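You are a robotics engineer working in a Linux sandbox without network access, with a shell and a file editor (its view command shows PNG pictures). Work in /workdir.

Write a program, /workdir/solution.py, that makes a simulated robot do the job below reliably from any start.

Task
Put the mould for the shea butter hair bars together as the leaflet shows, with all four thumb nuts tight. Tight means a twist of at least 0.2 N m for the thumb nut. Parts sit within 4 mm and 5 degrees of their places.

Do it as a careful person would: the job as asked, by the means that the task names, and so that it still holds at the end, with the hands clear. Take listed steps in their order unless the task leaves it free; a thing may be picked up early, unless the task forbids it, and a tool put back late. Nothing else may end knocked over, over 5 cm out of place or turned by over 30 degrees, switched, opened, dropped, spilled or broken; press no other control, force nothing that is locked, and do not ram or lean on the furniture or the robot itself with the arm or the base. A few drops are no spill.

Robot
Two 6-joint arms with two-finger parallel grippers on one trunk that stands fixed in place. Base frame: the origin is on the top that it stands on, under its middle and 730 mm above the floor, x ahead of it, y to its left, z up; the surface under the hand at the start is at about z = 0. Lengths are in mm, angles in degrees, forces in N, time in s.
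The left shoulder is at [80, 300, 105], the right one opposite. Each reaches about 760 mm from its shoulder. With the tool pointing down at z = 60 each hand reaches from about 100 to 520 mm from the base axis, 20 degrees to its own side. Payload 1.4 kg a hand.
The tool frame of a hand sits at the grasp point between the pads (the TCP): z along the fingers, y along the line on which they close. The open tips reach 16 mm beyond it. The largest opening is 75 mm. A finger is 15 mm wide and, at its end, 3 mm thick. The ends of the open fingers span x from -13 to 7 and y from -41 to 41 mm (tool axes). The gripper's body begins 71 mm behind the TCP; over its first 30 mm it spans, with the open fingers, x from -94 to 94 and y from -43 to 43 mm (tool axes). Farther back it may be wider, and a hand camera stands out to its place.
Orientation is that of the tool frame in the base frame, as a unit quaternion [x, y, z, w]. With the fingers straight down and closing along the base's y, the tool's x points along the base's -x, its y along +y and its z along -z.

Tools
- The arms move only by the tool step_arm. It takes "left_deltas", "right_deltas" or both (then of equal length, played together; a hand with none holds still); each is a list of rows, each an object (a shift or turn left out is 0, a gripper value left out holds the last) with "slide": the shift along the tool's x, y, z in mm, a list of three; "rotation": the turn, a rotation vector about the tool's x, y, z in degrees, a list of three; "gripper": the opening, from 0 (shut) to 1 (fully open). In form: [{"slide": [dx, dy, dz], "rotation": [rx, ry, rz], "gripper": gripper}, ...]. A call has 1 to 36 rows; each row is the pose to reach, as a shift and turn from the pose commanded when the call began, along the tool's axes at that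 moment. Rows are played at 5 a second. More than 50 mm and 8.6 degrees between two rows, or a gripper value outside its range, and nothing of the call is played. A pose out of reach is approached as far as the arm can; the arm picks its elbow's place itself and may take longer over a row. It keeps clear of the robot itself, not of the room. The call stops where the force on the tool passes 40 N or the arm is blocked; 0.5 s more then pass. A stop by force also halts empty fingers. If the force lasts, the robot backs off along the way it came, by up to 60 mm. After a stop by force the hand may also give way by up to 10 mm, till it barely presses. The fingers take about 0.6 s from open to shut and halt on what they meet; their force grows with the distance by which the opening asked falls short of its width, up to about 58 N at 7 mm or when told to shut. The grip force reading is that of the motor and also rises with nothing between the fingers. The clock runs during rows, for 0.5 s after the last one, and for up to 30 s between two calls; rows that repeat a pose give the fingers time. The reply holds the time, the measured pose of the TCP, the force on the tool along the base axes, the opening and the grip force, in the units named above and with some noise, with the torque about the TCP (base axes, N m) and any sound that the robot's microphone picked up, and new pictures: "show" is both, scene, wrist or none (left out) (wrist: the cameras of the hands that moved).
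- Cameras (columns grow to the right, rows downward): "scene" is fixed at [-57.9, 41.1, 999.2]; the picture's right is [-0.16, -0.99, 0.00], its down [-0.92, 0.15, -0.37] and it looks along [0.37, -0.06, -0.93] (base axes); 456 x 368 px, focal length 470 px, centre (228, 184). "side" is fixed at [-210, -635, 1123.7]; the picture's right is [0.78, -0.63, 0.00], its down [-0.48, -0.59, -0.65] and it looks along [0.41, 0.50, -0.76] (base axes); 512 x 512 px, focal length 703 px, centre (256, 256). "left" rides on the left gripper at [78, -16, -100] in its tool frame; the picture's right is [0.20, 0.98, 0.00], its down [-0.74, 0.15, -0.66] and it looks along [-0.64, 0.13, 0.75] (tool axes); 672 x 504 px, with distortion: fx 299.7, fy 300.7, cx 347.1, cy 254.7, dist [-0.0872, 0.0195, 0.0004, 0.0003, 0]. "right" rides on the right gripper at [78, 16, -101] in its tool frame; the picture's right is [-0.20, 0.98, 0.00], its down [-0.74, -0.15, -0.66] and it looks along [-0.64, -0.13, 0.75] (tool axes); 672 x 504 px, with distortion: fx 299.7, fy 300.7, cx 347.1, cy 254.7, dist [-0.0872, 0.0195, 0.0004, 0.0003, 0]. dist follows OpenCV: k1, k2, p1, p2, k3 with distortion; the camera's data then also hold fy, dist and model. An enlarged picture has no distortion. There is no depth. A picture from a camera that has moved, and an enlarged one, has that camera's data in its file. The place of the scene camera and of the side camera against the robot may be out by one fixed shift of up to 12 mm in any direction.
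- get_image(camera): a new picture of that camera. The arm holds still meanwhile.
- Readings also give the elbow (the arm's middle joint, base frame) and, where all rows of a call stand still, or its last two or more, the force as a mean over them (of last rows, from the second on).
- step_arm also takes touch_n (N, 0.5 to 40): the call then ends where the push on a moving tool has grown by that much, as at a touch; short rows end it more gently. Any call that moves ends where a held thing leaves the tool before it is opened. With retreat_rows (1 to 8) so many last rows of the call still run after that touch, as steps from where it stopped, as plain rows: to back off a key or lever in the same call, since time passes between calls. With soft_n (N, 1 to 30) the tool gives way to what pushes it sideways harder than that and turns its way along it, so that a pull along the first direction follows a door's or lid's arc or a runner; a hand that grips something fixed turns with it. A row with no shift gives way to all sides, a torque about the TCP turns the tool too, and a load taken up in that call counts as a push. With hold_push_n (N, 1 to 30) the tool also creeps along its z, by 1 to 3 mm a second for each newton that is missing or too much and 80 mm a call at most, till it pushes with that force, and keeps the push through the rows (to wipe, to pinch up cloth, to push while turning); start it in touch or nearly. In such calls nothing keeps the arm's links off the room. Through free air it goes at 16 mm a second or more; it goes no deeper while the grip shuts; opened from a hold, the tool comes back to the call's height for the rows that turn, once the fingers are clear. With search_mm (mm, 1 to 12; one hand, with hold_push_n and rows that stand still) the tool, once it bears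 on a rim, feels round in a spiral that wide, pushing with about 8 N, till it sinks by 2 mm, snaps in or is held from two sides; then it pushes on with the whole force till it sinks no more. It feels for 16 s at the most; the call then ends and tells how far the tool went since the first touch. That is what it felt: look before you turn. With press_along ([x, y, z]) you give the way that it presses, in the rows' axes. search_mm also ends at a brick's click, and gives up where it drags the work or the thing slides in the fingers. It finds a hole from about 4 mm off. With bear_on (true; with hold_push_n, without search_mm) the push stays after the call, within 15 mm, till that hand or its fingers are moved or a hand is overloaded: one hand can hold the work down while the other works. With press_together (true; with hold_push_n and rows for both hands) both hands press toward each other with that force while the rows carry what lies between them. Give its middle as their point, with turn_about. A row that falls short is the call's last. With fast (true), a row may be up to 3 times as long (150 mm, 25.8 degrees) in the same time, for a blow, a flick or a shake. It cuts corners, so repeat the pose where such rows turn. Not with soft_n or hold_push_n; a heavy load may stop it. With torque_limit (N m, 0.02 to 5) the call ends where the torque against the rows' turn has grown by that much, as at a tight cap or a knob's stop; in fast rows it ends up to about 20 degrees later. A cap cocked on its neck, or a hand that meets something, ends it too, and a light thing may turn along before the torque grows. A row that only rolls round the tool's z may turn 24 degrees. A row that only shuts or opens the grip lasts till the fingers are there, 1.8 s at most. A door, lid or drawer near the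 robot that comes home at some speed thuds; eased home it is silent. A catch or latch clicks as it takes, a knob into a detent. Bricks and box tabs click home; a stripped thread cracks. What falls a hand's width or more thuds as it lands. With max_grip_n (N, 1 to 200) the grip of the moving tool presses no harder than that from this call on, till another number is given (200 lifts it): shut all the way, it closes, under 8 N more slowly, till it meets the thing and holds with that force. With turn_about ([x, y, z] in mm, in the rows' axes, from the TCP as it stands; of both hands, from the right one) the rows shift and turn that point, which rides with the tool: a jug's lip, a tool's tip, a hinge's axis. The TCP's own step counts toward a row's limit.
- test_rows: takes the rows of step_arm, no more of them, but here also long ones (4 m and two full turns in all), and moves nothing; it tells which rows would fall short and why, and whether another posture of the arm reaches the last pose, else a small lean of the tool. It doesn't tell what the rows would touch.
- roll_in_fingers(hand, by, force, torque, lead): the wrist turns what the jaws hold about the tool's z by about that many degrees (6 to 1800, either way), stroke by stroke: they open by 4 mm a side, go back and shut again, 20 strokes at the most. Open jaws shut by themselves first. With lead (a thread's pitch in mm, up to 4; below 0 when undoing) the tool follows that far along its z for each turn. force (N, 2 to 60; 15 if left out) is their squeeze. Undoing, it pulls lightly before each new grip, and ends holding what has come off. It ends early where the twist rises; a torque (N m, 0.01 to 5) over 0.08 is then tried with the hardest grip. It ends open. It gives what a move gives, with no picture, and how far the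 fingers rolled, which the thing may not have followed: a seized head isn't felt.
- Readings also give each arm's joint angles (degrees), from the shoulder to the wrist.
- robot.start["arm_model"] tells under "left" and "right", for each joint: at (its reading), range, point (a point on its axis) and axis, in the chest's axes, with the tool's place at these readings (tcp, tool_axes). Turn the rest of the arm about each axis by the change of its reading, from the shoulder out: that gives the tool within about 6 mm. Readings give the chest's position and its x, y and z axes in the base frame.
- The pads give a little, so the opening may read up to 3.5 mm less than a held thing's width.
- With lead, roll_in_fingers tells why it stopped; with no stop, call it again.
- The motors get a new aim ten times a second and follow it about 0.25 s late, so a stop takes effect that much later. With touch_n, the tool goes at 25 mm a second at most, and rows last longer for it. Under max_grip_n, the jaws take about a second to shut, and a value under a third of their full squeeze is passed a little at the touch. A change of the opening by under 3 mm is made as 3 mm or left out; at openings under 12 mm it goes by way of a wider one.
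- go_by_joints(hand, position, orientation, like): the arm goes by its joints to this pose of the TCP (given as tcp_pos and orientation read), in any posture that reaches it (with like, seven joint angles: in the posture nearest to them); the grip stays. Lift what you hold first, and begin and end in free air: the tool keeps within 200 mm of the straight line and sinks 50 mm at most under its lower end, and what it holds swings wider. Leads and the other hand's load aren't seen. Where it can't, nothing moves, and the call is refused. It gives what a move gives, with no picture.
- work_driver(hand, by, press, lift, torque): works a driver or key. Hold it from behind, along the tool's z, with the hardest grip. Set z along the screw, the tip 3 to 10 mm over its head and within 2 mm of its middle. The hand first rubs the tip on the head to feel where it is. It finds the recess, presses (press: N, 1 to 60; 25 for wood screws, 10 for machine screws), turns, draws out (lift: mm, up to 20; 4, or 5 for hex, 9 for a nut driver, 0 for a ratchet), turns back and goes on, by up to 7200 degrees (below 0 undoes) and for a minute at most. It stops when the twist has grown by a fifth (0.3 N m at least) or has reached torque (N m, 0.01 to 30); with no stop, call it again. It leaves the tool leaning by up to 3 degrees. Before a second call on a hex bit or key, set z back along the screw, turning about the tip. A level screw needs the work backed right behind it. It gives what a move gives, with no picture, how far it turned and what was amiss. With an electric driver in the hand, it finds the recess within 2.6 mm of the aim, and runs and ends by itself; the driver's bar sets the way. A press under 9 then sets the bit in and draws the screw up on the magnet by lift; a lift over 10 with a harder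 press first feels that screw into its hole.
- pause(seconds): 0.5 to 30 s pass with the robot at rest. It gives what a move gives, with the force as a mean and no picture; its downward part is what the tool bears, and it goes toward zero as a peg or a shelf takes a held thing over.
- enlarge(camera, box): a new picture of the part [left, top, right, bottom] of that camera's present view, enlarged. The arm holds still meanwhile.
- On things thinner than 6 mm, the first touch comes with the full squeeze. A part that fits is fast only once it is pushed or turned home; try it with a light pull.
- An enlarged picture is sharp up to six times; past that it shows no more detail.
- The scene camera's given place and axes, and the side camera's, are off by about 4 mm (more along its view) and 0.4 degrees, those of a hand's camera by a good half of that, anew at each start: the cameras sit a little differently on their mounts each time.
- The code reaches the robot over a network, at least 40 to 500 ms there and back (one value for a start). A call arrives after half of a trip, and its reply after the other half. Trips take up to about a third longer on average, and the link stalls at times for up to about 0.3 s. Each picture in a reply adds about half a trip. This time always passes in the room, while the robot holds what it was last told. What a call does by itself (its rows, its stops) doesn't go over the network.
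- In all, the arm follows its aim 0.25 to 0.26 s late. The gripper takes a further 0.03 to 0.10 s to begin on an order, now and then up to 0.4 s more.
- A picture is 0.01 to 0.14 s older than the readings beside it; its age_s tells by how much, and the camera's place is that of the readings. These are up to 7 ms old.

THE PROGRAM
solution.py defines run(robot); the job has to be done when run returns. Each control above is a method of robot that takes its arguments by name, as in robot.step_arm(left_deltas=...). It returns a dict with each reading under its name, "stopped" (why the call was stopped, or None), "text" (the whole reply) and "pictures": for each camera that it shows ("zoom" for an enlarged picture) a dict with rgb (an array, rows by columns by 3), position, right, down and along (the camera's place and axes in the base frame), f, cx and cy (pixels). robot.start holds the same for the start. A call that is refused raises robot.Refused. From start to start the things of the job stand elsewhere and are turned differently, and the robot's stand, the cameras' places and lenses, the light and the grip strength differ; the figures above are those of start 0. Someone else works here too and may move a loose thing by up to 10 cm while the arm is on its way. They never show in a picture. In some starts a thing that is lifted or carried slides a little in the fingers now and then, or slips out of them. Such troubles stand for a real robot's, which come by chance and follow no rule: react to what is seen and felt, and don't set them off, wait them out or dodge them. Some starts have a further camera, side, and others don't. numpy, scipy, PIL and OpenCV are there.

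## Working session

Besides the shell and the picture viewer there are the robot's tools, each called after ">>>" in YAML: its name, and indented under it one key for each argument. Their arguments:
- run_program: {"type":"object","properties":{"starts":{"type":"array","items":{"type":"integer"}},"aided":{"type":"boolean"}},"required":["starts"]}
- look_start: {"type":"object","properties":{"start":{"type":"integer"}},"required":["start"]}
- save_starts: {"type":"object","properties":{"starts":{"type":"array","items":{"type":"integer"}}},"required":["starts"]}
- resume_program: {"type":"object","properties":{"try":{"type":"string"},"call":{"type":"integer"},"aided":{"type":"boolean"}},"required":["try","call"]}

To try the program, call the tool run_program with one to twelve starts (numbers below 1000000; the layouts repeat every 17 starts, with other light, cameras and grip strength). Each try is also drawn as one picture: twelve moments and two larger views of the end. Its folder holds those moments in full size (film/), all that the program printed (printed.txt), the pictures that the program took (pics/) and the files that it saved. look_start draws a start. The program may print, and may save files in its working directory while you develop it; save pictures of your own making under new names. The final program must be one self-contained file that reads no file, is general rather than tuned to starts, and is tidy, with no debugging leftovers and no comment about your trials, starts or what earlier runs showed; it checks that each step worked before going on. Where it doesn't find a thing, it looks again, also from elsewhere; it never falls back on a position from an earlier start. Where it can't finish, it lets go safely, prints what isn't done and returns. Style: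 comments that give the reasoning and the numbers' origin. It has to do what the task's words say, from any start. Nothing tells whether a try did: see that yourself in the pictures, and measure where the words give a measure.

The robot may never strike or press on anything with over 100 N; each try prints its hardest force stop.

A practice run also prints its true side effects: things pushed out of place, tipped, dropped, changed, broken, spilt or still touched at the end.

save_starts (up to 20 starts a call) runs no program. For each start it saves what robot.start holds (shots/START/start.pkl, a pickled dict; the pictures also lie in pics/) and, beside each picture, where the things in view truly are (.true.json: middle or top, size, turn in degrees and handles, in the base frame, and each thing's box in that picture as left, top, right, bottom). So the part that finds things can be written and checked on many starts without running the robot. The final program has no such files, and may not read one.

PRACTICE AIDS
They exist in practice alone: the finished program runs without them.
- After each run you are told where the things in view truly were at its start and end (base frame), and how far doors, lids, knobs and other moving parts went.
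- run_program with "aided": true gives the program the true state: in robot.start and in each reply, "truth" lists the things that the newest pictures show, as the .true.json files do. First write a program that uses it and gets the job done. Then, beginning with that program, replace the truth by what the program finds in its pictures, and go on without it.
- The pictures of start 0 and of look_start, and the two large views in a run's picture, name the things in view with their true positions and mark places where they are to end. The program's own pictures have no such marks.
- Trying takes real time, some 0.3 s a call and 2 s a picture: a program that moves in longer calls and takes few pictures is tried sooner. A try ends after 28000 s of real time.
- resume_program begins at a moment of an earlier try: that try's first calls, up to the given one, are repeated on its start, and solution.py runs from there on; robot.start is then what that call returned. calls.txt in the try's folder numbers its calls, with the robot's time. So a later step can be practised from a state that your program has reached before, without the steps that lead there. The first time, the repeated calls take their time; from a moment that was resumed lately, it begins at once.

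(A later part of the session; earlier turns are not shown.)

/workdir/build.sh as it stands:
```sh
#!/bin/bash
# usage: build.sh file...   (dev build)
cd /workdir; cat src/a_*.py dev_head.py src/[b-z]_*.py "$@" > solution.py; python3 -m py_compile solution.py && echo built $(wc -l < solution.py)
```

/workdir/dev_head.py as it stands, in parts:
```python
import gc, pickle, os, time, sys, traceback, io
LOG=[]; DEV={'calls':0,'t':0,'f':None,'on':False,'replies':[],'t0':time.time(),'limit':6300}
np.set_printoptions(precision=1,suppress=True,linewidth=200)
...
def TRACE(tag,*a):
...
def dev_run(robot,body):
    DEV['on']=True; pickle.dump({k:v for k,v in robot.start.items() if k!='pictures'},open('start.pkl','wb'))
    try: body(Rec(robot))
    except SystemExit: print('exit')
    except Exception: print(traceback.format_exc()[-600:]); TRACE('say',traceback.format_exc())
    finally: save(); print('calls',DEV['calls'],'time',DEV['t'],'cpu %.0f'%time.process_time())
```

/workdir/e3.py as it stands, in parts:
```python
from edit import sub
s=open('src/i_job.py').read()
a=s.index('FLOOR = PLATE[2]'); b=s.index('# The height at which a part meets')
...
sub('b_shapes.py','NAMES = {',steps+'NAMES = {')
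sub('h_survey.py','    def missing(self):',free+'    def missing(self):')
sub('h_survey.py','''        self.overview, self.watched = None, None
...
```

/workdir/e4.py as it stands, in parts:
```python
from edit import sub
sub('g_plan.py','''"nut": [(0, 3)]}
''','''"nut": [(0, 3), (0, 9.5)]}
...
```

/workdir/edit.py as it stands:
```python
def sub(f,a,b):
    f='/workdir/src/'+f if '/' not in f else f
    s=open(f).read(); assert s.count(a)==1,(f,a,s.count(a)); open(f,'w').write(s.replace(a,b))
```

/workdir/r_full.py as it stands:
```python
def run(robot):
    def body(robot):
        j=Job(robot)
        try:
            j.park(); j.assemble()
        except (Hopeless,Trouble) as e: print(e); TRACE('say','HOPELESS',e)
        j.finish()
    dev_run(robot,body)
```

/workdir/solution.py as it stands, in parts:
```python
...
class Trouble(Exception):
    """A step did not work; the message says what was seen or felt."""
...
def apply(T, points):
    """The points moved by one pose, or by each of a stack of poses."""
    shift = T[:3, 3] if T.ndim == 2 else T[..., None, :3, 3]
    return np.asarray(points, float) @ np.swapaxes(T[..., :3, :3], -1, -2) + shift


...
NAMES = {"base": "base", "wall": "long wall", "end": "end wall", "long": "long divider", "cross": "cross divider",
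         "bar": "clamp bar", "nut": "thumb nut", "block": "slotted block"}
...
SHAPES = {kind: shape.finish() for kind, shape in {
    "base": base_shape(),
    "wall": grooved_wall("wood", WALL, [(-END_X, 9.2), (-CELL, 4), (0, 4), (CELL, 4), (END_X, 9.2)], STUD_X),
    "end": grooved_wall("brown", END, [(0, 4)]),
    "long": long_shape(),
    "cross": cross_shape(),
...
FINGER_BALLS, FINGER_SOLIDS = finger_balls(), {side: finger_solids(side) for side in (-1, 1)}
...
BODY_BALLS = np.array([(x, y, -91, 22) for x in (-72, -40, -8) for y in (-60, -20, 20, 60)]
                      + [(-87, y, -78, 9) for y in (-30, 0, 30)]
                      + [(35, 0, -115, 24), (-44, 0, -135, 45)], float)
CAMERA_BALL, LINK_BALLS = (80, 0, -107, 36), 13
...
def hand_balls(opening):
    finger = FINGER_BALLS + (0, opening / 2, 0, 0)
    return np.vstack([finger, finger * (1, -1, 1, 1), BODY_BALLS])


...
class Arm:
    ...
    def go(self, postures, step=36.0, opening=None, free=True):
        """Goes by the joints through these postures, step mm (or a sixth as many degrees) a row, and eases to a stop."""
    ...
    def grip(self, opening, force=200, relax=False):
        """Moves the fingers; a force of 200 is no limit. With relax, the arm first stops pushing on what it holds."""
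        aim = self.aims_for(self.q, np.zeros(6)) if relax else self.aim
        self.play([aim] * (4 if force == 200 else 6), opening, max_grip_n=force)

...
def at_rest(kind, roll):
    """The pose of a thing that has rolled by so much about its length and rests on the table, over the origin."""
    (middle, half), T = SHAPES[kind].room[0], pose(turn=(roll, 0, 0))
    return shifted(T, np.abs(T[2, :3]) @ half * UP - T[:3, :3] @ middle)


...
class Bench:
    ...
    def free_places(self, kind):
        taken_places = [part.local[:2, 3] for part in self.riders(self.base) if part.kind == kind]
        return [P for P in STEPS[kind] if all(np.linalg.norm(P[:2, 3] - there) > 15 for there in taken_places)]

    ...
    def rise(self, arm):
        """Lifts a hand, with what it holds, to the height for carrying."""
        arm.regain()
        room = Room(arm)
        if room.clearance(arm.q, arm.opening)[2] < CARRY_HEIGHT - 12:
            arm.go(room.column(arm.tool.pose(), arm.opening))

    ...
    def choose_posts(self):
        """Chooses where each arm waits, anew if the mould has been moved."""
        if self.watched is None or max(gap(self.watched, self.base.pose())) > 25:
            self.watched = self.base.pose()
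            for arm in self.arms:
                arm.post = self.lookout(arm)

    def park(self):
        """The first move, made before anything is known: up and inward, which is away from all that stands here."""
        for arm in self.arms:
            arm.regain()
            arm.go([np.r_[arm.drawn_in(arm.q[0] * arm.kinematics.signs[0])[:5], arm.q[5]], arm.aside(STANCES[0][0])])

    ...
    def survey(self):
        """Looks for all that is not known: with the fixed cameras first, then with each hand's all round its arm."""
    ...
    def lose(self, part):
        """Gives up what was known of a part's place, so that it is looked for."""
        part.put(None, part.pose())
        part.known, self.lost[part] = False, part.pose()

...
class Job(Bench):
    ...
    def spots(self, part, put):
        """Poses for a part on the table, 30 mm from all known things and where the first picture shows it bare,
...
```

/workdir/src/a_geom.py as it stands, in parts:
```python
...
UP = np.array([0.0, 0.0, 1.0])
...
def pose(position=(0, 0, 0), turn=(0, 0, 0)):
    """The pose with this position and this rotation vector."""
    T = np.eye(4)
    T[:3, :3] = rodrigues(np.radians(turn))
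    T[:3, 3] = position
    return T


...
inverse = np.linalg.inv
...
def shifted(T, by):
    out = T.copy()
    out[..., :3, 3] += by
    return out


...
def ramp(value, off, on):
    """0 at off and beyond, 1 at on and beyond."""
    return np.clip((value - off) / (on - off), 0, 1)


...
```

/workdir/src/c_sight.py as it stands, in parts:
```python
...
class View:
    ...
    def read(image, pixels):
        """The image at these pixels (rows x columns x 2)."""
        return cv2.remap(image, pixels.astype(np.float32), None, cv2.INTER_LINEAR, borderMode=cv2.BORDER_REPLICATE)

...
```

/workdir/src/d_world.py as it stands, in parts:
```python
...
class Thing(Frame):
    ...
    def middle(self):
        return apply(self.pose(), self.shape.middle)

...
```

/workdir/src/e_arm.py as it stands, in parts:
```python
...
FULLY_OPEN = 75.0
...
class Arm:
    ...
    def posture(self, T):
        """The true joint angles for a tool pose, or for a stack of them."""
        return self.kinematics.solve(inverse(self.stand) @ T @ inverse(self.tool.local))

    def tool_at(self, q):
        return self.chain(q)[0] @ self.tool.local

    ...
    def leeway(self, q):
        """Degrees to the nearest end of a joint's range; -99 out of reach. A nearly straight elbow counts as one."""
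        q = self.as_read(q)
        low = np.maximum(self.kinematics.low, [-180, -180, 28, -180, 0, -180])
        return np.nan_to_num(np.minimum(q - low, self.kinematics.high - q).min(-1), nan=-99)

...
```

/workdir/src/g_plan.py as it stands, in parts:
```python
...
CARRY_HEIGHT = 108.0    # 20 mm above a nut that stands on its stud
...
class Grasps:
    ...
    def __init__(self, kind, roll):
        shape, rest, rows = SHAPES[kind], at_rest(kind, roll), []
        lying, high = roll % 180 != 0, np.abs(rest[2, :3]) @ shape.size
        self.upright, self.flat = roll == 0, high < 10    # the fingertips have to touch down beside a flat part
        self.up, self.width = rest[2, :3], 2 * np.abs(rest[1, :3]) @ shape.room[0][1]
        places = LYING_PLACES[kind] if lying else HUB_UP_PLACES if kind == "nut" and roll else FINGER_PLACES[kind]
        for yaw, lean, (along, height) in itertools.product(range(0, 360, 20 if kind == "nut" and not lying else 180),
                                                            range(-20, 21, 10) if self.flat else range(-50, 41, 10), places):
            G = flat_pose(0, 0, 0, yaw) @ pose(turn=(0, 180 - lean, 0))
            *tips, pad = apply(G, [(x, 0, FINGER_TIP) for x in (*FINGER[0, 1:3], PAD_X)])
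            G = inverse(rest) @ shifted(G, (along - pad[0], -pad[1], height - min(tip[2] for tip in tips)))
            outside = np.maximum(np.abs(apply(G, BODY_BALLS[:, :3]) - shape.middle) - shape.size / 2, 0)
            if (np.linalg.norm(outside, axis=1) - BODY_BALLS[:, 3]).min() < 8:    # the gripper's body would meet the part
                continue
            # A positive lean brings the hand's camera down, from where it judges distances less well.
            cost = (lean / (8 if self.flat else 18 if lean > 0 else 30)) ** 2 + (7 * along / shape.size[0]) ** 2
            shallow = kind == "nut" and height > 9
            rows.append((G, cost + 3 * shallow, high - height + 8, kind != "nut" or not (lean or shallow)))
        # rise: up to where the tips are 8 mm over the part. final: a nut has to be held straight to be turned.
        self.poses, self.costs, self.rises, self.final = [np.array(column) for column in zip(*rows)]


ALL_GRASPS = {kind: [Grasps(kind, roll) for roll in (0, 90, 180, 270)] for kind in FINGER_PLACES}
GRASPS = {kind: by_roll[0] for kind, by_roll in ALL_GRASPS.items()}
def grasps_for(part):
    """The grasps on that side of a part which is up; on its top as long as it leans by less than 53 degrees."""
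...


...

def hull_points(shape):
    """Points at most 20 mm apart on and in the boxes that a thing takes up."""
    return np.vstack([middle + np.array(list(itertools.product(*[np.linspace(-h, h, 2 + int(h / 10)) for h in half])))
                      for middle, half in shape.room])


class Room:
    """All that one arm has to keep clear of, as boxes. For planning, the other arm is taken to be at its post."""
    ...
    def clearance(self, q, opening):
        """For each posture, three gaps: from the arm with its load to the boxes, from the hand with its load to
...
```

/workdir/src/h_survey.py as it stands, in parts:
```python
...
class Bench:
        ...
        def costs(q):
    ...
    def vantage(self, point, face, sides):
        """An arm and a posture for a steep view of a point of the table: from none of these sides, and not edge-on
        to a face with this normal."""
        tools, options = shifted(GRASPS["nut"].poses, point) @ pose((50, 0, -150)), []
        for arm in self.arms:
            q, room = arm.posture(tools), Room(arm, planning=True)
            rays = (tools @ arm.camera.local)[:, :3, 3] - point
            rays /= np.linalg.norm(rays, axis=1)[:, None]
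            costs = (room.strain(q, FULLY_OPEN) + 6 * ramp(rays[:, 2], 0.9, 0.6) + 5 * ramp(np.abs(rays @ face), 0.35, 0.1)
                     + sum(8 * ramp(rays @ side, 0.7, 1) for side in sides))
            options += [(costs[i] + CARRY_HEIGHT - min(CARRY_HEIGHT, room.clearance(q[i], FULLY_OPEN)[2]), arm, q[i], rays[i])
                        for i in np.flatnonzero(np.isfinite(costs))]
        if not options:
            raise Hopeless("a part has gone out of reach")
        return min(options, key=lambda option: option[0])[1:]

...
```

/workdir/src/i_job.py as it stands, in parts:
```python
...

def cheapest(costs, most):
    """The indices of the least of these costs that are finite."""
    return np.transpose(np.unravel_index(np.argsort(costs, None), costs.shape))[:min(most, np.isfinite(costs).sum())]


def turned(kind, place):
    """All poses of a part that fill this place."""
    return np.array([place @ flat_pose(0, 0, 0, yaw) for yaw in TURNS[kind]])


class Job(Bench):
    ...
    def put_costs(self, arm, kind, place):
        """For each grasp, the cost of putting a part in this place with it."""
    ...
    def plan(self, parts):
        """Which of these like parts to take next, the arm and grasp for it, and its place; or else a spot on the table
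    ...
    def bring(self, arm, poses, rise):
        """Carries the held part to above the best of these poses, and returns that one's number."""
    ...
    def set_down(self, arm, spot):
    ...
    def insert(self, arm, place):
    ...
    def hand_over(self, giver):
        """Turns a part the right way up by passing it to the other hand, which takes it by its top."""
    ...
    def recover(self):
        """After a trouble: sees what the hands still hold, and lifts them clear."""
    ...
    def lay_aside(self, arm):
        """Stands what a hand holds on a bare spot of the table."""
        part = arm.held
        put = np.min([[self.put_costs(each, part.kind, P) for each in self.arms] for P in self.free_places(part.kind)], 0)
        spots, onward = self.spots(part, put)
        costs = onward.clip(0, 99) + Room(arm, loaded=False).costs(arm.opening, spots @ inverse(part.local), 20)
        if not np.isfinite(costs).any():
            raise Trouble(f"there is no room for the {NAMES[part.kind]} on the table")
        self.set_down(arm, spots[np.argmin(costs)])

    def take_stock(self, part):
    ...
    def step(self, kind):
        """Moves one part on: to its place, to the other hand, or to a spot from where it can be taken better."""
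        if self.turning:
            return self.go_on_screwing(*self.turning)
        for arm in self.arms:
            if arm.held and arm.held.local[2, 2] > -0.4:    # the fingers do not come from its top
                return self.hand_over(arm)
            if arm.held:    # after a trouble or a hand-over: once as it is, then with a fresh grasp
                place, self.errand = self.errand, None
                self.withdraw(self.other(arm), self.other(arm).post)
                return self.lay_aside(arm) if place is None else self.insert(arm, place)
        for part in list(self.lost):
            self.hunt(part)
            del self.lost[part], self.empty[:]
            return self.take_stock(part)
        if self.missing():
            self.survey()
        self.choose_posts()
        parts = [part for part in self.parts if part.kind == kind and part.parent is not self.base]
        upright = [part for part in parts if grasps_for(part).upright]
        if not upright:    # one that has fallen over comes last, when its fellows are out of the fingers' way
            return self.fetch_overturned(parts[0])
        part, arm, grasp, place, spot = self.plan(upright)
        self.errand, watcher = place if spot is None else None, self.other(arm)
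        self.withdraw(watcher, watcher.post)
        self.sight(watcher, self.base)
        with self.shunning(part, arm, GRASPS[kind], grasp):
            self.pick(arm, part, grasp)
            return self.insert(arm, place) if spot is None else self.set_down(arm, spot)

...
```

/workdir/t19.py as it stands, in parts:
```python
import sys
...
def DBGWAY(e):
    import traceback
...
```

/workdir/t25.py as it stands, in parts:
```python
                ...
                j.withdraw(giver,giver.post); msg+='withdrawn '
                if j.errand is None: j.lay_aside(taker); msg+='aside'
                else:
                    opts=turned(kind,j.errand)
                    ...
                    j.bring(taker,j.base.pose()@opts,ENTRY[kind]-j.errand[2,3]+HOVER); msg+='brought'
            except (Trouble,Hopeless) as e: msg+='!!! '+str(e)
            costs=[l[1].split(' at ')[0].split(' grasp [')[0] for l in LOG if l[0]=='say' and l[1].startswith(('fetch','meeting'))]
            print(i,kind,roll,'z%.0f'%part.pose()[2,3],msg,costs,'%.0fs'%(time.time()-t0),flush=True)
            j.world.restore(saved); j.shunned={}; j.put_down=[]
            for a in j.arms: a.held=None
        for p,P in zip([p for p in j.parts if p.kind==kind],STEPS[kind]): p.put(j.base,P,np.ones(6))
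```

```bash
cd /workdir; python3 - <<'E'
from edit import sub
sub('h_survey.py','''        tools, options = shifted(GRASPS["nut"].poses, point) @ pose((50, 0, -150)), []
        for arm in self.arms:
            q, room = arm.posture(tools), Room(arm, planning=True)
''','''        # The first of these has the point in the middle of the picture and clear of the fingers.
        offsets, options = [(50, 0, -150), (50, 100, -170), (50, -100, -170), (150, 0, -170), (60, 0, -240)], []
        for arm, offset in itertools.product(self.arms, offsets):
            tools = shifted(GRASPS["nut"].poses[::2], point) @ pose(offset)
            q, room = arm.posture(tools), Room(arm, planning=True)
''')
sub('h_survey.py','''                     + sum(8 * ramp(rays @ side, 0.7, 1) for side in sides))
            options += [(costs[i] + CARRY_HEIGHT - min(CARRY_HEIGHT, room.clearance(q[i], FULLY_OPEN)[2]), arm, q[i], rays[i])
                        for i in np.flatnonzero(np.isfinite(costs))]
''','''                     + sum(8 * ramp(rays @ side, 0.7, 1) for side in sides) + 3 * (offset != offsets[0]))
            options += [(costs[i] + CARRY_HEIGHT - min(CARRY_HEIGHT, room.clearance(q[i], FULLY_OPEN)[2]), arm, q[i], rays[i])
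                        for i, in cheapest(costs, 30)]
''')
s=open('src/i_job.py').read()
a=s.index('def cheapest('); b=s.index('def turned(')
fn=s[a:b]; open('src/i_job.py','w').write(s[:a]+s[b:])
sub('g_plan.py','def hull_points(shape):',fn+'def hull_points(shape):')
s=open('t25.py').read()
s=s.replace("except (Trouble,Hopeless) as e: msg+='!!! '+str(e)","""except (Trouble,Hopeless) as e:
                msg+='!!! '+str(e)+' at %s block-rel %s'%(part.middle(),(inverse(j.block.pose())@part.pose())[:3,3])
                if 'no room for' in str(e): msg+=' local %s %s'%(inverse(part.local)[:3,3],inverse(part.local)[:3,2].round(2).tolist())
                if 'no hand' in str(e):
                    gs=grasps_for(part)
                    for a in j.arms:
                        q=a.posture(part.pose()@gs.poses); ok=a.leeway(q)>2
                        if ok.any(): msg+=' %s %s'%(a.name,np.array(Room(a,[part],planning=True).clearance(q[ok],gs.width+6)).max(1))""").replace("startswith(('fetch','meeting'))","startswith(('fetch','meeting cost'))")
open('t25.py','w').write(s)
E
./build.sh r_full.py
export OMP_NUM_THREADS=1 OPENBLAS_NUM_THREADS=1; (timeout 550 python3 t25.py 0 0 1 2 6 7 8 12 13 > a.txt 2>&1 &  timeout 550 python3 t25.py 0 3 4 5 9 10 11 14 15 16 > b.txt 2>&1; wait); cat a.txt b.txt | wc -l; cat a.txt b.txt | grep -v "brought\|aside" | cut -c1-280
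```

```text
built 2573
170
1 end 90 z20 views 0.92 0.92 0.71 !!! no hand can take the end wall as it lies at [ 291.1 -109.8   19.8] block-rel [ 83.  -13.7  19.8] left [-13.4 273.9  17.9] right [ -3.3 164.5  17.9] [] 0s
1 cross 270 z2 views 0.92 0.81 0.57 !!! no hand can take the cross divider as it lies at [126.1 -72.8   1.5] block-rel [-138.1   -6.1    1.5] left [ -2.3 206.6   2.1] right [ -2.3 118.6   2.1] [] 0s
2 cross 90 z2 views 0.92 0.81 0.57 !!! no hand can take the cross divider as it lies at [112.6 108.    1.5] block-rel [-77.9  19.5   1.5] left [-2.3 95.   2.1] right [ -2.3 230.1   2.1] [] 0s
6 end 270 z20 views 0.94 0.81 0.63 !!! no hand can take the end wall as it lies at [ 252.9 -325.7   19.8] block-rel [-11.8 -21.6  19.8] right [-2.7 80.1 17.9] [] 0s
7 bar 90 z14 !!! the right arm has no free way at [ 72.3 144.5  13.9] block-rel [-232.6  475.8   13.9] [] 2s
13 wall 270 z291 views 1.00 0.81 0.78 fetched(l) handed errand False withdrawn !!! there is no room for the long wall on the table at [327.   -5.6 296. ] block-rel [129.2 -46.7 290.7] local [-48.6   0.   42.3] [0.34, 0.0, -0.94] ['fetch wall left cost 5.2', 'meeting cost 15.2 of 
3 end 270 z20 views 0.99 0.71 0.64 !!! no hand can take the end wall as it lies at [ 257.3 -367.6   19.8] block-rel [ -8.4 -11.8  19.8] right [ 0.2 97.1 17.9] [] 0s
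4 cross 270 z2 views 0.92 0.81 0.74 !!! no hand can take the cross divider as it lies at [ 156.7 -147.4    1.5] block-rel [-135.9    8.4    1.5] left [ -2.3 267.4   2.1] right [-2.3 73.2  2.1] [] 0s
5 nut 180 z380 views 0.92 0.70 0.64 fetched(l) handed errand False withdrawn !!! there is no room for the thumb nut on the table at [337.1  14.9 377.7] block-rel [175.8 255.7 379.7] local [-8.2  3.  26. ] [0.6, -0.22, -0.77] ['fetch nut left cost 3.6', 'meeting cost 23.3 of which
9 end 270 z20 views 1.00 0.81 0.76 !!! no hand can take the end wall as it lies at [386.8  11.   19.8] block-rel [36.3  3.  19.9] left [ -2.4 247.9  17.9] right [ -3.  271.9  17.9] [] 0s
10 end 270 z20 views 0.97 0.70 0.66 !!! no hand can take the end wall as it lies at [ 310.3 -255.    19.8] block-rel [38.5 -1.6 19.9] right [ -3.3 123.7  17.9] [] 0s
11 wall 90 z172 views 1.00 0.70 0.73 fetched(l) handed errand False withdrawn !!! there is no room for the long wall on the table at [241.2 -15.6 185.5] block-rel [-108.2  238.5  172. ] local [37.7  0.  42.5] [0.34, 0.0, -0.94] ['fetch wall left cost 2.8', 'meeting cost 17.2 of w
11 long 270 z2 views 1.00 0.70 0.71 !!! no hand can take the long divider as it lies at [ 390.9 -292.     1.5] block-rel [90.5 -5.8  1.6] right [ -2.3 208.9   2.1] [] 0s
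14 long 90 z2 views 1.00 0.70 0.69 !!! no hand can take the long divider as it lies at [ 434.6 -245.     1.5] block-rel [136.6  22.2   1.5] right [ -2.3 239.8   2.1] [] 0s
16 cross 90 z2 views 0.92 0.92 0.70 !!! no hand can take the cross divider as it lies at [163.2 -66.3   1.5] block-rel [-82.2  -3.3   1.5] left [ -2.3 210.4   2.1] right [ -2.3 140.9   2.1] [] 1s
```

```bash
cd /workdir; python3 - <<'E'
from edit import sub
sub('g_plan.py','''            G = inverse(rest) @ shifted(G, (along - pad[0], -pad[1], height - min(tip[2] for tip in tips)))
            outside = np.maximum(np.abs(apply(G, BODY_BALLS[:, :3]) - shape.middle) - shape.size / 2, 0)
            if (np.linalg.norm(outside, axis=1) - BODY_BALLS[:, 3]).min() < 8:    # the gripper's body would meet the part
                continue
''','''            G = inverse(rest) @ shifted(G, (along - pad[0], -pad[1], height - min(tip[2] for tip in tips)))
            outside = np.maximum(np.abs(apply(G, BODY_BALLS[:, :3]) - shape.middle) - shape.size / 2, 0)
            hand = np.vstack([hand_balls(self.width), CAMERA_BALL])
            if (np.linalg.norm(outside, axis=1) - BODY_BALLS[:, 3]).min() < 8 or (apply(rest @ G, hand[:, :3])[:, 2] < hand[:, 3]).any():
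                continue    # the gripper's body would meet the part or the table
''')
s=open('t25.py').read()
s=s.replace("if 'no room for' in str(e): msg+=","if 'no room for' in str(e): sp,on=j.spots(part,np.zeros((2,len(GRASPS[kind].poses)))); print(len(sp),sp[:30,:2,3].T,taker.leeway(taker.posture(sp@inverse(part.local)))); msg+=")
open('t25.py','w').write(s)
E
./build.sh r_full.py; python3 -c "
exec(open('solution.py').read())
print({k:[len(g.poses) for g in v] for k,v in ALL_GRASPS.items()})"
export OMP_NUM_THREADS=1 OPENBLAS_NUM_THREADS=1; (timeout 550 python3 t25.py 0 0 1 2 6 7 8 12 13 > a.txt 2>&1 &  timeout 550 python3 t25.py 0 3 4 5 9 10 11 14 15 16 > b.txt 2>&1; wait); cat a.txt b.txt | wc -l; cat a.txt b.txt | grep -v "brought\|aside\|no hand" | cut -c1-280
```

```text
built 2574
{'wall': [84, 64, 84, 64], 'end': [60, 20, 60, 20], 'long': [40, 40, 40, 40], 'cross': [60, 20, 60, 20], 'bar': [80, 72, 80, 72], 'nut': [306, 16, 144, 16]}
184
63 [[370. 160. 370. 250. 130. 430. 400. 400. 400. 400. 370. 130. 130. 370. 430. 160. 370. 370. 430. 400. 370. 400. 400. 370. 370. 430. 430. 400. 310. 400.]
 [490. 700. 670. 670. 700. 580. 610. 700. 700. 580. 610. 700. 700. 550. 640. 670. 520. 670. 700. 700. 610. 610. 700. 580. 580. 670. 610. 640. 580. 520.]] [-99. -99. -99. -99. -99. -99. -99. -99. -99. -99. -99. -99. -99. -99. -99. -99. -99. -99. -99. -99. -99. -99. -99. -99. -99. 
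 -99. -99. -99. -99. -99. -99. -99. -99. -99. -99. -99. -99. -99. -99. -99. -99. -99. -99. -99. -99. -99. -99. -99. -99.]
13 wall 270 z248 views 0.97 0.81 0.77 fetched(l) handed errand False withdrawn !!! there is no room for the long wall on the table at [245.5   2.4 257.3] block-rel [ 46.7 -25.4 247.7] local [-48.6  -0.   42.3] [0.34, 0.0, -0.94] ['fetch wall left cost 5.2', 'meeting cost 15.2 of 
150 [[ 190.   400.   130.   430.   310.   250.   310.   130.   160.   340.   400.   130.   250.   310.   250.   190.   280.   190.   430.   430.   430.   220.   160.   310.   160.   250.   130.   190.
   250.   430. ]
 [ 314.7  404.7  134.7  284.7  224.7  344.7  374.7   14.7  314.7  374.7  164.7   74.7  314.7  284.7  404.7  254.7  164.7  314.7  254.7  404.7 -225.3  164.7 -435.3  374.7  -15.3  254.7   14.7  404.7
   314.7  254.7]] [-21.  -99.  -60.7 -99.    1.8 -99.  -99.   20.9 -40.3 -99.  -99.  -10.  -55.3 -99.  -99.  -99.  -99.  -99.  -99.  -99.  -99.  -99.   18.  -99.  -16.9 -99.   29.8 -62.  -99.  -99.  -37.1 -99.  -99.
 -99.  -99.  -99.  -99.  -99.  -99.  -60.8 -47.4 -99.  -99.  -34.3 -99.  -26.2 -21.6 -99.  -15.6  12.1 -99.  -99.  -14.1 -99.    4.2 -99.   15.3 -99.    9.4 -99.   41.6 -99.  -99.  -99.  -58.6 -42.6
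 -99.   -9.9 -99.  -99.   34.2 -99.  -99.  -60.3 -99.  -99.  -99.  -56.1 -99.  -99.  -99.  -51.4 -47.2  -0.4 -99.  -31.3 -99.  -99.  -99.  -53.6 -19.  -58.4 -99.    8.8  23.9   5.  -99.   17.9 -99.
  -2.   24.7 -23.3  29.2  18.3  21.6 -99.    7.5 -27.5 -99.   28.8 -99.  -99.  -99.   19.5 -99.   -0.8 -99.  -21.   -3.1 -99.  -99.  -99.  -59.5 -99.  -99.  -21.2 -10.2 -21.4  -8.4 -52.1 -41.6 -99.
 -99.  -99.  -22.7 -99.   -7.5 -10.  -99.  -99.    6.7 -99.  -45.8  24.5 -27.3 -99.  -59.4 -99.  -99.   14.8]
5 nut 180 z380 views 0.82 0.71 0.65 fetched(l) handed errand False withdrawn !!! there is no room for the thumb nut on the table at [337.1  14.9 377.7] block-rel [175.8 255.7 379.7] local [-8.2  3.  26. ] [0.6, -0.22, -0.77] ['fetch nut left cost 3.6', 'meeting cost 23.3 of which
66 [[430.  430.  430.  400.  430.  430.  430.  430.  430.  430.  400.  430.  430.  370.  430.  430.  430.  430.  430.  400.  430.  400.  430.  400.  430.  370.  400.  430.  400.  400. ]
 [219.9 399.9 309.9 279.9 249.9 339.9 339.9 459.9 339.9 369.9 339.9 429.9 459.9 459.9 339.9 279.9 429.9 189.9 339.9 219.9 339.9 399.9 369.9 429.9 309.9 309.9 429.9 219.9 279.9 339.9]] [-99.  -99.  -99.  -99.  -99.  -99.  -99.  -99.  -99.  -99.  -99.  -99.  -99.  -99.  -99.  -99. 
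 -99.  -99.  -99.  -99.  -99.  -99.  -99.  -99.  -99.  -99.  -99.  -99.  -99.  -99.  -99.  -99.  -99.  -99.  -99.  -99.  -99.  -99.  -99.  -99.   26.5 -99.  -99.  -99.  -99.  -99.  -99.  -99.  -99. ]
11 wall 90 z252 views 0.97 0.71 0.71 fetched(l) handed errand False withdrawn !!! there is no room for the long wall on the table at [276.1  14.2 266.3] block-rel [-77.  277.2 251.9] local [37.7  0.  42.5] [0.34, 0.0, -0.94] ['fetch wall left cost 2.8', 'meeting cost 17.0 of whic
```

```bash
cd /workdir; python3 - <<'E'
s=open('t25.py').read()
s=s.replace("print(len(sp),sp[:30,:2,3].T,taker.leeway(taker.posture(sp@inverse(part.local))));","q=taker.posture(sp@inverse(part.local)); q=q[taker.leeway(q)>2]; print(len(sp),np.array(Room(taker,loaded=False).clearance(q,32)) if len(q) else '',taker.leeway(taker.posture(shifted(taker.tool_at(q),20*UP))));")
open('t25.py','w').write(s)
E
export OMP_NUM_THREADS=1 OPENBLAS_NUM_THREADS=1; timeout 550 python3 t25.py 0 3 4 5 2>&1 | grep -v "brought\|aside\|no hand" | cut -c1-280
```

```text
150 [[-48.   49.4 -22.  -11.9 -30.6 -35.2   8.8 -11.6 -37.7  11.7 -31.5   2.1 -11.6  46.8 -22.  -11.6 -11.6   4.2  65.6 -11.6 -12.9 -48.  -26.3]
 [130.5  75.  168.2 308.7 295.9 273.7  54.2  90.1 115.2 331.6 288.  105.8 174.   42.6 201.1  50.6 -18.2  -1.7 182.4  61.2 299.  159.5 295. ]
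 [  0.4   0.5   0.5   0.5   0.5   0.5   0.5   0.4   0.5   0.5   0.5   0.5   0.5   0.5   0.4   0.5   0.5   0.5   0.5   0.4   0.5   0.5   0.4]] [20.9 13.5 25.7 12.1  4.2 11.7  5.3 37.2 34.2  8.9 23.9  1.3 17.9 19.7 25.4 13.5 24.2  7.6 24.9 19.5  2.2 20.5 14.7]
5 nut 180 z380 views 0.82 0.71 0.65 fetched(l) handed errand False withdrawn !!! there is no room for the thumb nut on the table at [337.1  14.9 377.7] block-rel [175.8 255.7 379.7] local [-8.2  3.  26. ] [0.6, -0.22, -0.77] ['fetch nut left cost 3.6', 'meeting cost 23.3 of which
```

```bash
cd /workdir; python3 - <<'E'
from edit import sub
sub('g_plan.py','''            hand = np.vstack([hand_balls(self.width), CAMERA_BALL])
            if (np.linalg.norm(outside, axis=1) - BODY_BALLS[:, 3]).min() < 8 or (apply(rest @ G, hand[:, :3])[:, 2] < hand[:, 3]).any():
                continue    # the gripper's body would meet the part or the table
''','''            if min((np.linalg.norm(outside, axis=1) - BODY_BALLS[:, 3]).min(), (apply(rest @ G, bulk[:, :3])[:, 2] - bulk[:, 3]).min()) < 8:
                continue    # the gripper's body would meet the part or the table
''')
sub('g_plan.py','''        shape, rest, rows = SHAPES[kind], at_rest(kind, roll), []
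''','''        shape, rest, rows = SHAPES[kind], at_rest(kind, roll), []
        bulk = np.vstack([FINGER_BALLS[:2], BODY_BALLS, CAMERA_BALL])
''')
sub('i_job.py','''        """Stands what a hand holds on a bare spot of the table."""
        part = arm.held
        put = np.min([[self.put_costs(each, part.kind, P) for each in self.arms] for P in self.free_places(part.kind)], 0)
''','''        """Stands what a hand holds on a bare spot of the table. Returns whether it can reach one."""
        part = arm.held
        put = np.min([[self.put_costs(each, part.kind, P) for each in self.arms] for P in self.free_places(part.kind)], 0)
''')
sub('i_job.py','''        if not np.isfinite(costs).any():
            raise Trouble(f"there is no room for the {NAMES[part.kind]} on the table")
        self.set_down(arm, spots[np.argmin(costs)])
''','''        if np.isfinite(costs).any():
            self.set_down(arm, spots[np.argmin(costs)])
        return arm.held is None
''')
sub('i_job.py','''                return self.lay_aside(arm) if place is None else self.insert(arm, place)
''','''                return self.insert(arm, place) if place is not None else self.lay_aside(arm) or self.hand_over(arm)
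''')
s=open('t25.py').read()
s=s.replace("if j.errand is None: j.lay_aside(taker); msg+='aside'","if j.errand is None:\n                    j.step(kind); msg+='aside' if not giver.held else 'BACK errand %s'%(j.errand is not None)")
open('t25.py','w').write(s)
E
./build.sh r_full.py; python3 -c "
exec(open('solution.py').read())
print({k:[len(g.poses) for g in v] for k,v in ALL_GRASPS.items()})"
export OMP_NUM_THREADS=1 OPENBLAS_NUM_THREADS=1; (timeout 550 python3 t25.py 0 0 1 2 6 7 8 12 13 > a.txt 2>&1 &  timeout 550 python3 t25.py 0 3 4 5 9 10 11 14 15 16 > b.txt 2>&1; wait); cat a.txt b.txt | wc -l; cat a.txt b.txt | grep -v "brought\|aside\|no hand" | cut -c1-280
(timeout 550 python3 t19.py 0 0 1 2 6 7 8 12 13 > a.txt 2>&1 &  timeout 550 python3 t19.py 0 3 4 5 9 10 11 14 15 16 > b.txt 2>&1; wait); cat a.txt b.txt
```

```text
built 2574
{'wall': [84, 64, 84, 64], 'end': [54, 20, 54, 20], 'long': [36, 40, 36, 40], 'cross': [56, 20, 56, 20], 'bar': [80, 64, 80, 64], 'nut': [288, 16, 144, 16]}
170
13 wall 270 z248 views 1.00 0.81 0.78 fetched(l) handed errand False withdrawn !!! the other hand has no room on the long wall at [245.5   2.4 257.3] block-rel [ 46.7 -25.4 247.7] ['fetch wall left cost 5.2', 'meeting cost 15.2 of which grasp 14.6'] 2s
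11 wall 90 z252 views 1.00 0.70 0.73 fetched(l) handed errand False withdrawn !!! the other hand has no room on the long wall at [276.1  14.2 266.3] block-rel [-77.  277.2 251.9] ['fetch wall left cost 2.8', 'meeting cost 17.0 of which grasp 15.2'] 2s
0 6s 193MB wL:1.3/10 wL:3.1/20 eR:0.9 eR:3.1/10 lR:2.0 cR:2.7/10 cR:2.8/10 cR:3.2/10 bR:3.3 bL:3.3/10 nL:2.8(244) nR:3.8(240) nL:4.1(240) nL>:8.7 nR:2.9(244)
1 5s 226MB wL:1.2 wL:3.8/20 eR:3.4/20 eL:3.8/20 lR:6.6/30 cL:3.0/10 cL:3.2/10 cL:3.7/20 bL:2.8 bL:3.2/10 nL:2.8(244) nL:3.6(242) nL:4.3(240) nL:5.0(252)
2 6s 255MB wL:0.7 wL:7.7/30 eL:0.8 eL>:14.5 eL:0.7 lL:1.2 cL:2.3/10 cL:2.2/10 cL:2.3/10 bL:2.9 bL:4.9 nL:4.1(244) nL:5.4(252) nL:5.9(246) nL>:15.3/30 nL:2.9(242)
6 6s 284MB wL:2.4/10 wR:6.5/10 eR:0.7 eR:2.8/20 lR:1.6 cR:2.6/10 cR:5.0/10 cR:6.9/-30 bL:3.5 bL:6.0/-20 nL:2.7(242) nL:3.3(240) nR:7.2(244) nL>:9.5/-20 nR:4.0(240)
7 5s 313MB wL:2.3/10 wL:3.8/20 eR:0.7 eR:1.6/10 lR:1.8 cR:2.5/10 cR:2.5/10 cR:2.8/10 bL:4.8/10 bL:7.6/-30 nR:2.6(246) nL:4.3(240) nR:4.5(242) nL:15.3(88)
8 6s 313MB wL:3.7/20 wL:6.1/30 eR:0.7 eR:1.3 lR:1.6 cR:2.4/10 cR:2.4/10 cR:2.6/10 bR:4.0 bL:4.3/10 nR:3.3(242) nL:3.5(240) nL>:10.4 nR:2.8(248) nR:12.0(102)
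12 6s 313MB wL:0.6 wL:1.1 eL:1.7/10 eR:3.5/20 lR:6.5/30 cL:3.1/10 cL:3.2/10 cL:3.8/10 bL:3.3 bL:4.9/-10 nL:2.8(244) nL:3.2(240) nL:5.8(252) nL>:12.6/-30 nL:2.8(244)
13 5s 320MB wL:0.9 wL:1.3 eL:0.8 eL>:14.8 eL:0.9 lL:1.3 cL:2.4/10 cL:2.4/10 cL:2.5/10 bL:3.0/-10 bL:3.0 nL:3.1(242) nL:3.4(242) nL:4.1(248) nL:4.6(250)
3 6s 193MB wL:4.2/20 wL:6.3/20 eR:0.5 eR:1.0 lR:1.2 cR:2.5/10 cR:2.7/10 cR:3.8 bR:3.0 bL:3.8 nL:3.5(240) nR:4.3(242) nL>:8.6 nR:2.8(248) nR:13.2(100)
4 5s 226MB wL:0.7/-10 wL:1.4 eR:3.4/20 eL:4.1/20 lL:5.2/30 cL:3.9/10 cL:4.0/10 cL:4.4/20 bL:3.0 bL:10.2/10 nL:2.9(242) nL:3.1(240) nL:3.7(252) nL:5.3(244)
5 7s 255MB wL:1.6/10 wL:2.0/10 eR:0.7 eR:2.5/10 lR:1.6 cR:2.5/10 cR:3.1/10 cR:3.3/10 bL:3.2/-10 bR:6.6/20 nL:3.1(240) nL:3.4(244) nL>:9.1/-20 nR:3.4(246) nL>:11.2/10 nR:3.1(240)
9 5s 284MB wL:0.1 wL:2.5/-10 eL:1.8/10 eL>:15.5 eL:0.5 lL:2.7/10 cL:2.8/10 cL:2.9/10 cL:3.1/10 bL:3.6 bL:4.4 nL:2.6(248) nL:3.1(242) nL:3.5(242) nL:3.8(248)
10 6s 313MB wL:1.4/10 wL:2.7/20 eR:0.7 eR:2.2/10 lR:1.6 cR:2.6/10 cR:3.2/10 cR:7.7/-30 bL:4.4 bL:5.8/-30 nL:3.2(244) nL:3.2(240) nR:3.9(244) nL>:9.0 nR:3.4(240)
11 8s 313MB wL:1.6 wL:1.6/10 eR:1.0 eR>:14.7 eL:1.2 lR:2.3/10 cR:2.9/10 cR:3.2/10 cR:4.1/20 bL:3.0 bL:4.2/10 nL:2.8(246) nL:3.0(242) nL:3.6(238) nL>:10.3/-30 nR:4.6(240)
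14 6s 313MB wL:0.5 wL:1.4/10 eR:1.5/10 eR>:14.7 eL:0.8 lR:2.8/10 cR:3.3/10 cR:4.1/20 cR:5.4/-30 bL:3.0/-10 bL:4.0 nL:2.6(248) nL:3.9(242) nL:4.2(240) nR:11.9(106)
15 6s 319MB wL:1.8/10 wL:2.5/10 eR:1.0 eR:4.3/20 lR:2.3/10 cR:2.8/10 cR:3.1/10 cR:3.9/20 bL:3.1 bL:4.3/10 nL:3.0(240) nR:3.8(238) nL:4.3(246) nL>:9.7/-30 nL>:8.7 nR:2.9(244)
16 5s 348MB wL:1.0 wL:1.6 eL:1.0 eL>:15.1 eL:0.5 lL:1.4 cL:2.8/10 cL:2.9/10 cL:2.9/10 bL:3.1 bL:10.1/-10 nL:3.0(248) nL:3.1(242) nL:4.2(248) nL:4.8(242)
```

```bash
cd /workdir; python3 - <<'E'
from edit import sub
sub('i_job.py','''        """Stands what a hand holds on a bare spot of the table. Returns whether it can reach one."""
''','''        """Stands what a hand holds on a bare spot of the table."""
''')
sub('i_job.py','''        if np.isfinite(costs).any():
            self.set_down(arm, spots[np.argmin(costs)])
        return arm.held is None
''','''        if not np.isfinite(costs).any():
            raise Trouble(f"there is no room for the {NAMES[part.kind]} on the table")
        self.set_down(arm, spots[np.argmin(costs)])
''')
sub('i_job.py','''                return self.insert(arm, place) if place is not None else self.lay_aside(arm) or self.hand_over(arm)
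''','''                return self.lay_aside(arm) if place is None else self.insert(arm, place)
''')
E
cat > r_inj.py <<'E'
def topple(j,arm,away):
    part=arm.held; j.rise(arm)
    if away:
        spots,onward=j.spots(part,np.zeros((2,len(GRASPS[part.kind].poses))))
        costs=Room(arm,loaded=False).costs(arm.opening,spots@inverse(part.local),20)+onward.clip(0,20)
        j.bring(arm,[spots[np.argmin(costs)]],20)
    T=part.pose(); room=Room(arm); best=None
    for ang in ((100,-100,85,-85,70,-70,55,-55) if part.kind=='nut' else (65,-65,50,-50,35,-35)):
        for dz in (0,25,50):
            for yaw in ((0,90) if part.kind=='nut' else (0,)):
                P=shifted(T,dz*UP)@pose(part.shape.middle)@pose(turn=(ang*(yaw==0),ang*(yaw!=0),0))@pose(-part.shape.middle); q=arm.posture(P@inverse(part.local))
                if best is None and arm.leeway(q)>3 and min(room.clearance(q,40)[0],room.clearance(q,40)[1],room.clearance(q,40)[2]-40)>15: best=q
    if best is not None: arm.go([best])
    TRACE('say','INJECT drop',part.kind,part.middle(),best is not None)
    arm.grip(70); arm.grip(0)
class Test(Job):
    def insert(s,arm,place):
        if s.dropping:
            s.dropping=False; topple(s,arm,s.away); raise Trouble('injected')
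        TRACE('say','RECOVERED, in hand',arm.held.kind,'errand',place is not None)
        if arm.held.kind=='wall': Job.insert(s,arm,place)
        else: s.done=True; Job.lay_aside(s,arm)
        s.done=True
    def set_down(s,arm,spot):
        if s.dropping:
            s.dropping=False; topple(s,arm,s.away); raise Trouble('injected')
        Job.set_down(s,arm,spot); s.done=True
def run(robot):
    def body(robot):
        j=Test(robot); j.park(); j.survey()
        k=int(abs(robot.start['left_tcp_pos'][0]*10+robot.start['right_tcp_pos'][1]*10))
        seq=[['wall','cross','nut'],['end','bar','nut'],['long','wall','cross'],['nut','end','long']][k%4]
        allparts=j.parts; res=[]
        for n,kind in enumerate(seq):
            if DEV['t']>520: break
            j.parts=allparts; j.choose_posts()
            part=j.plan([p for p in j.parts if p.kind==kind and p.parent is not j.base])[0]
            j.parts=[p for p in allparts if p.kind!=kind or p is part or p.parent is j.base]
            j.dropping=True; j.away=(k//4+n)%3>0; j.done=False; troubled=False; tr=[]
            for step in range(8):
                if DEV['t']>700: break
                TRACE('checkpoint',j,kind)
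                try:
                    if troubled: j.recover()
                    troubled=False
                    j.step(kind)
                except Trouble as e: TRACE('say','TROUBLE',e); troubled=True; tr.append(str(e))
                except Hopeless as e: TRACE('say','HOPELESS',e); tr.append('HOPELESS '+str(e)); break
                if j.done: break
            print(kind,'away' if j.away else 'here','done' if j.done else 'NOT DONE',step+1,'t%.0f'%DEV['t'],tr[1:])
            j.recover()
            for a in j.arms:
                if a.held: a.grip(75); p=a.held; a.held=None; j.lose(p)
            for p in j.lost: allparts=[x for x in allparts if x is not p]
            j.lost={}; j.empty=[]
    dev_run(robot,body)
E
sed -i "s/'limit':6300/'limit':2000/" dev_head.py; ./build.sh r_inj.py; sed -i "s/'limit':2000/'limit':6300/" dev_head.py; python3 names.py solution.py
```

```text
built 2622
unused globals ['wrap', 'tilt_of', 'os', 'sys', 'io', 'restore_job', 'finger_solids', 'Grasps', 'run']
unused methods ['persistent_load', 'assemble', 'persistent_id']
unread attrs []
```

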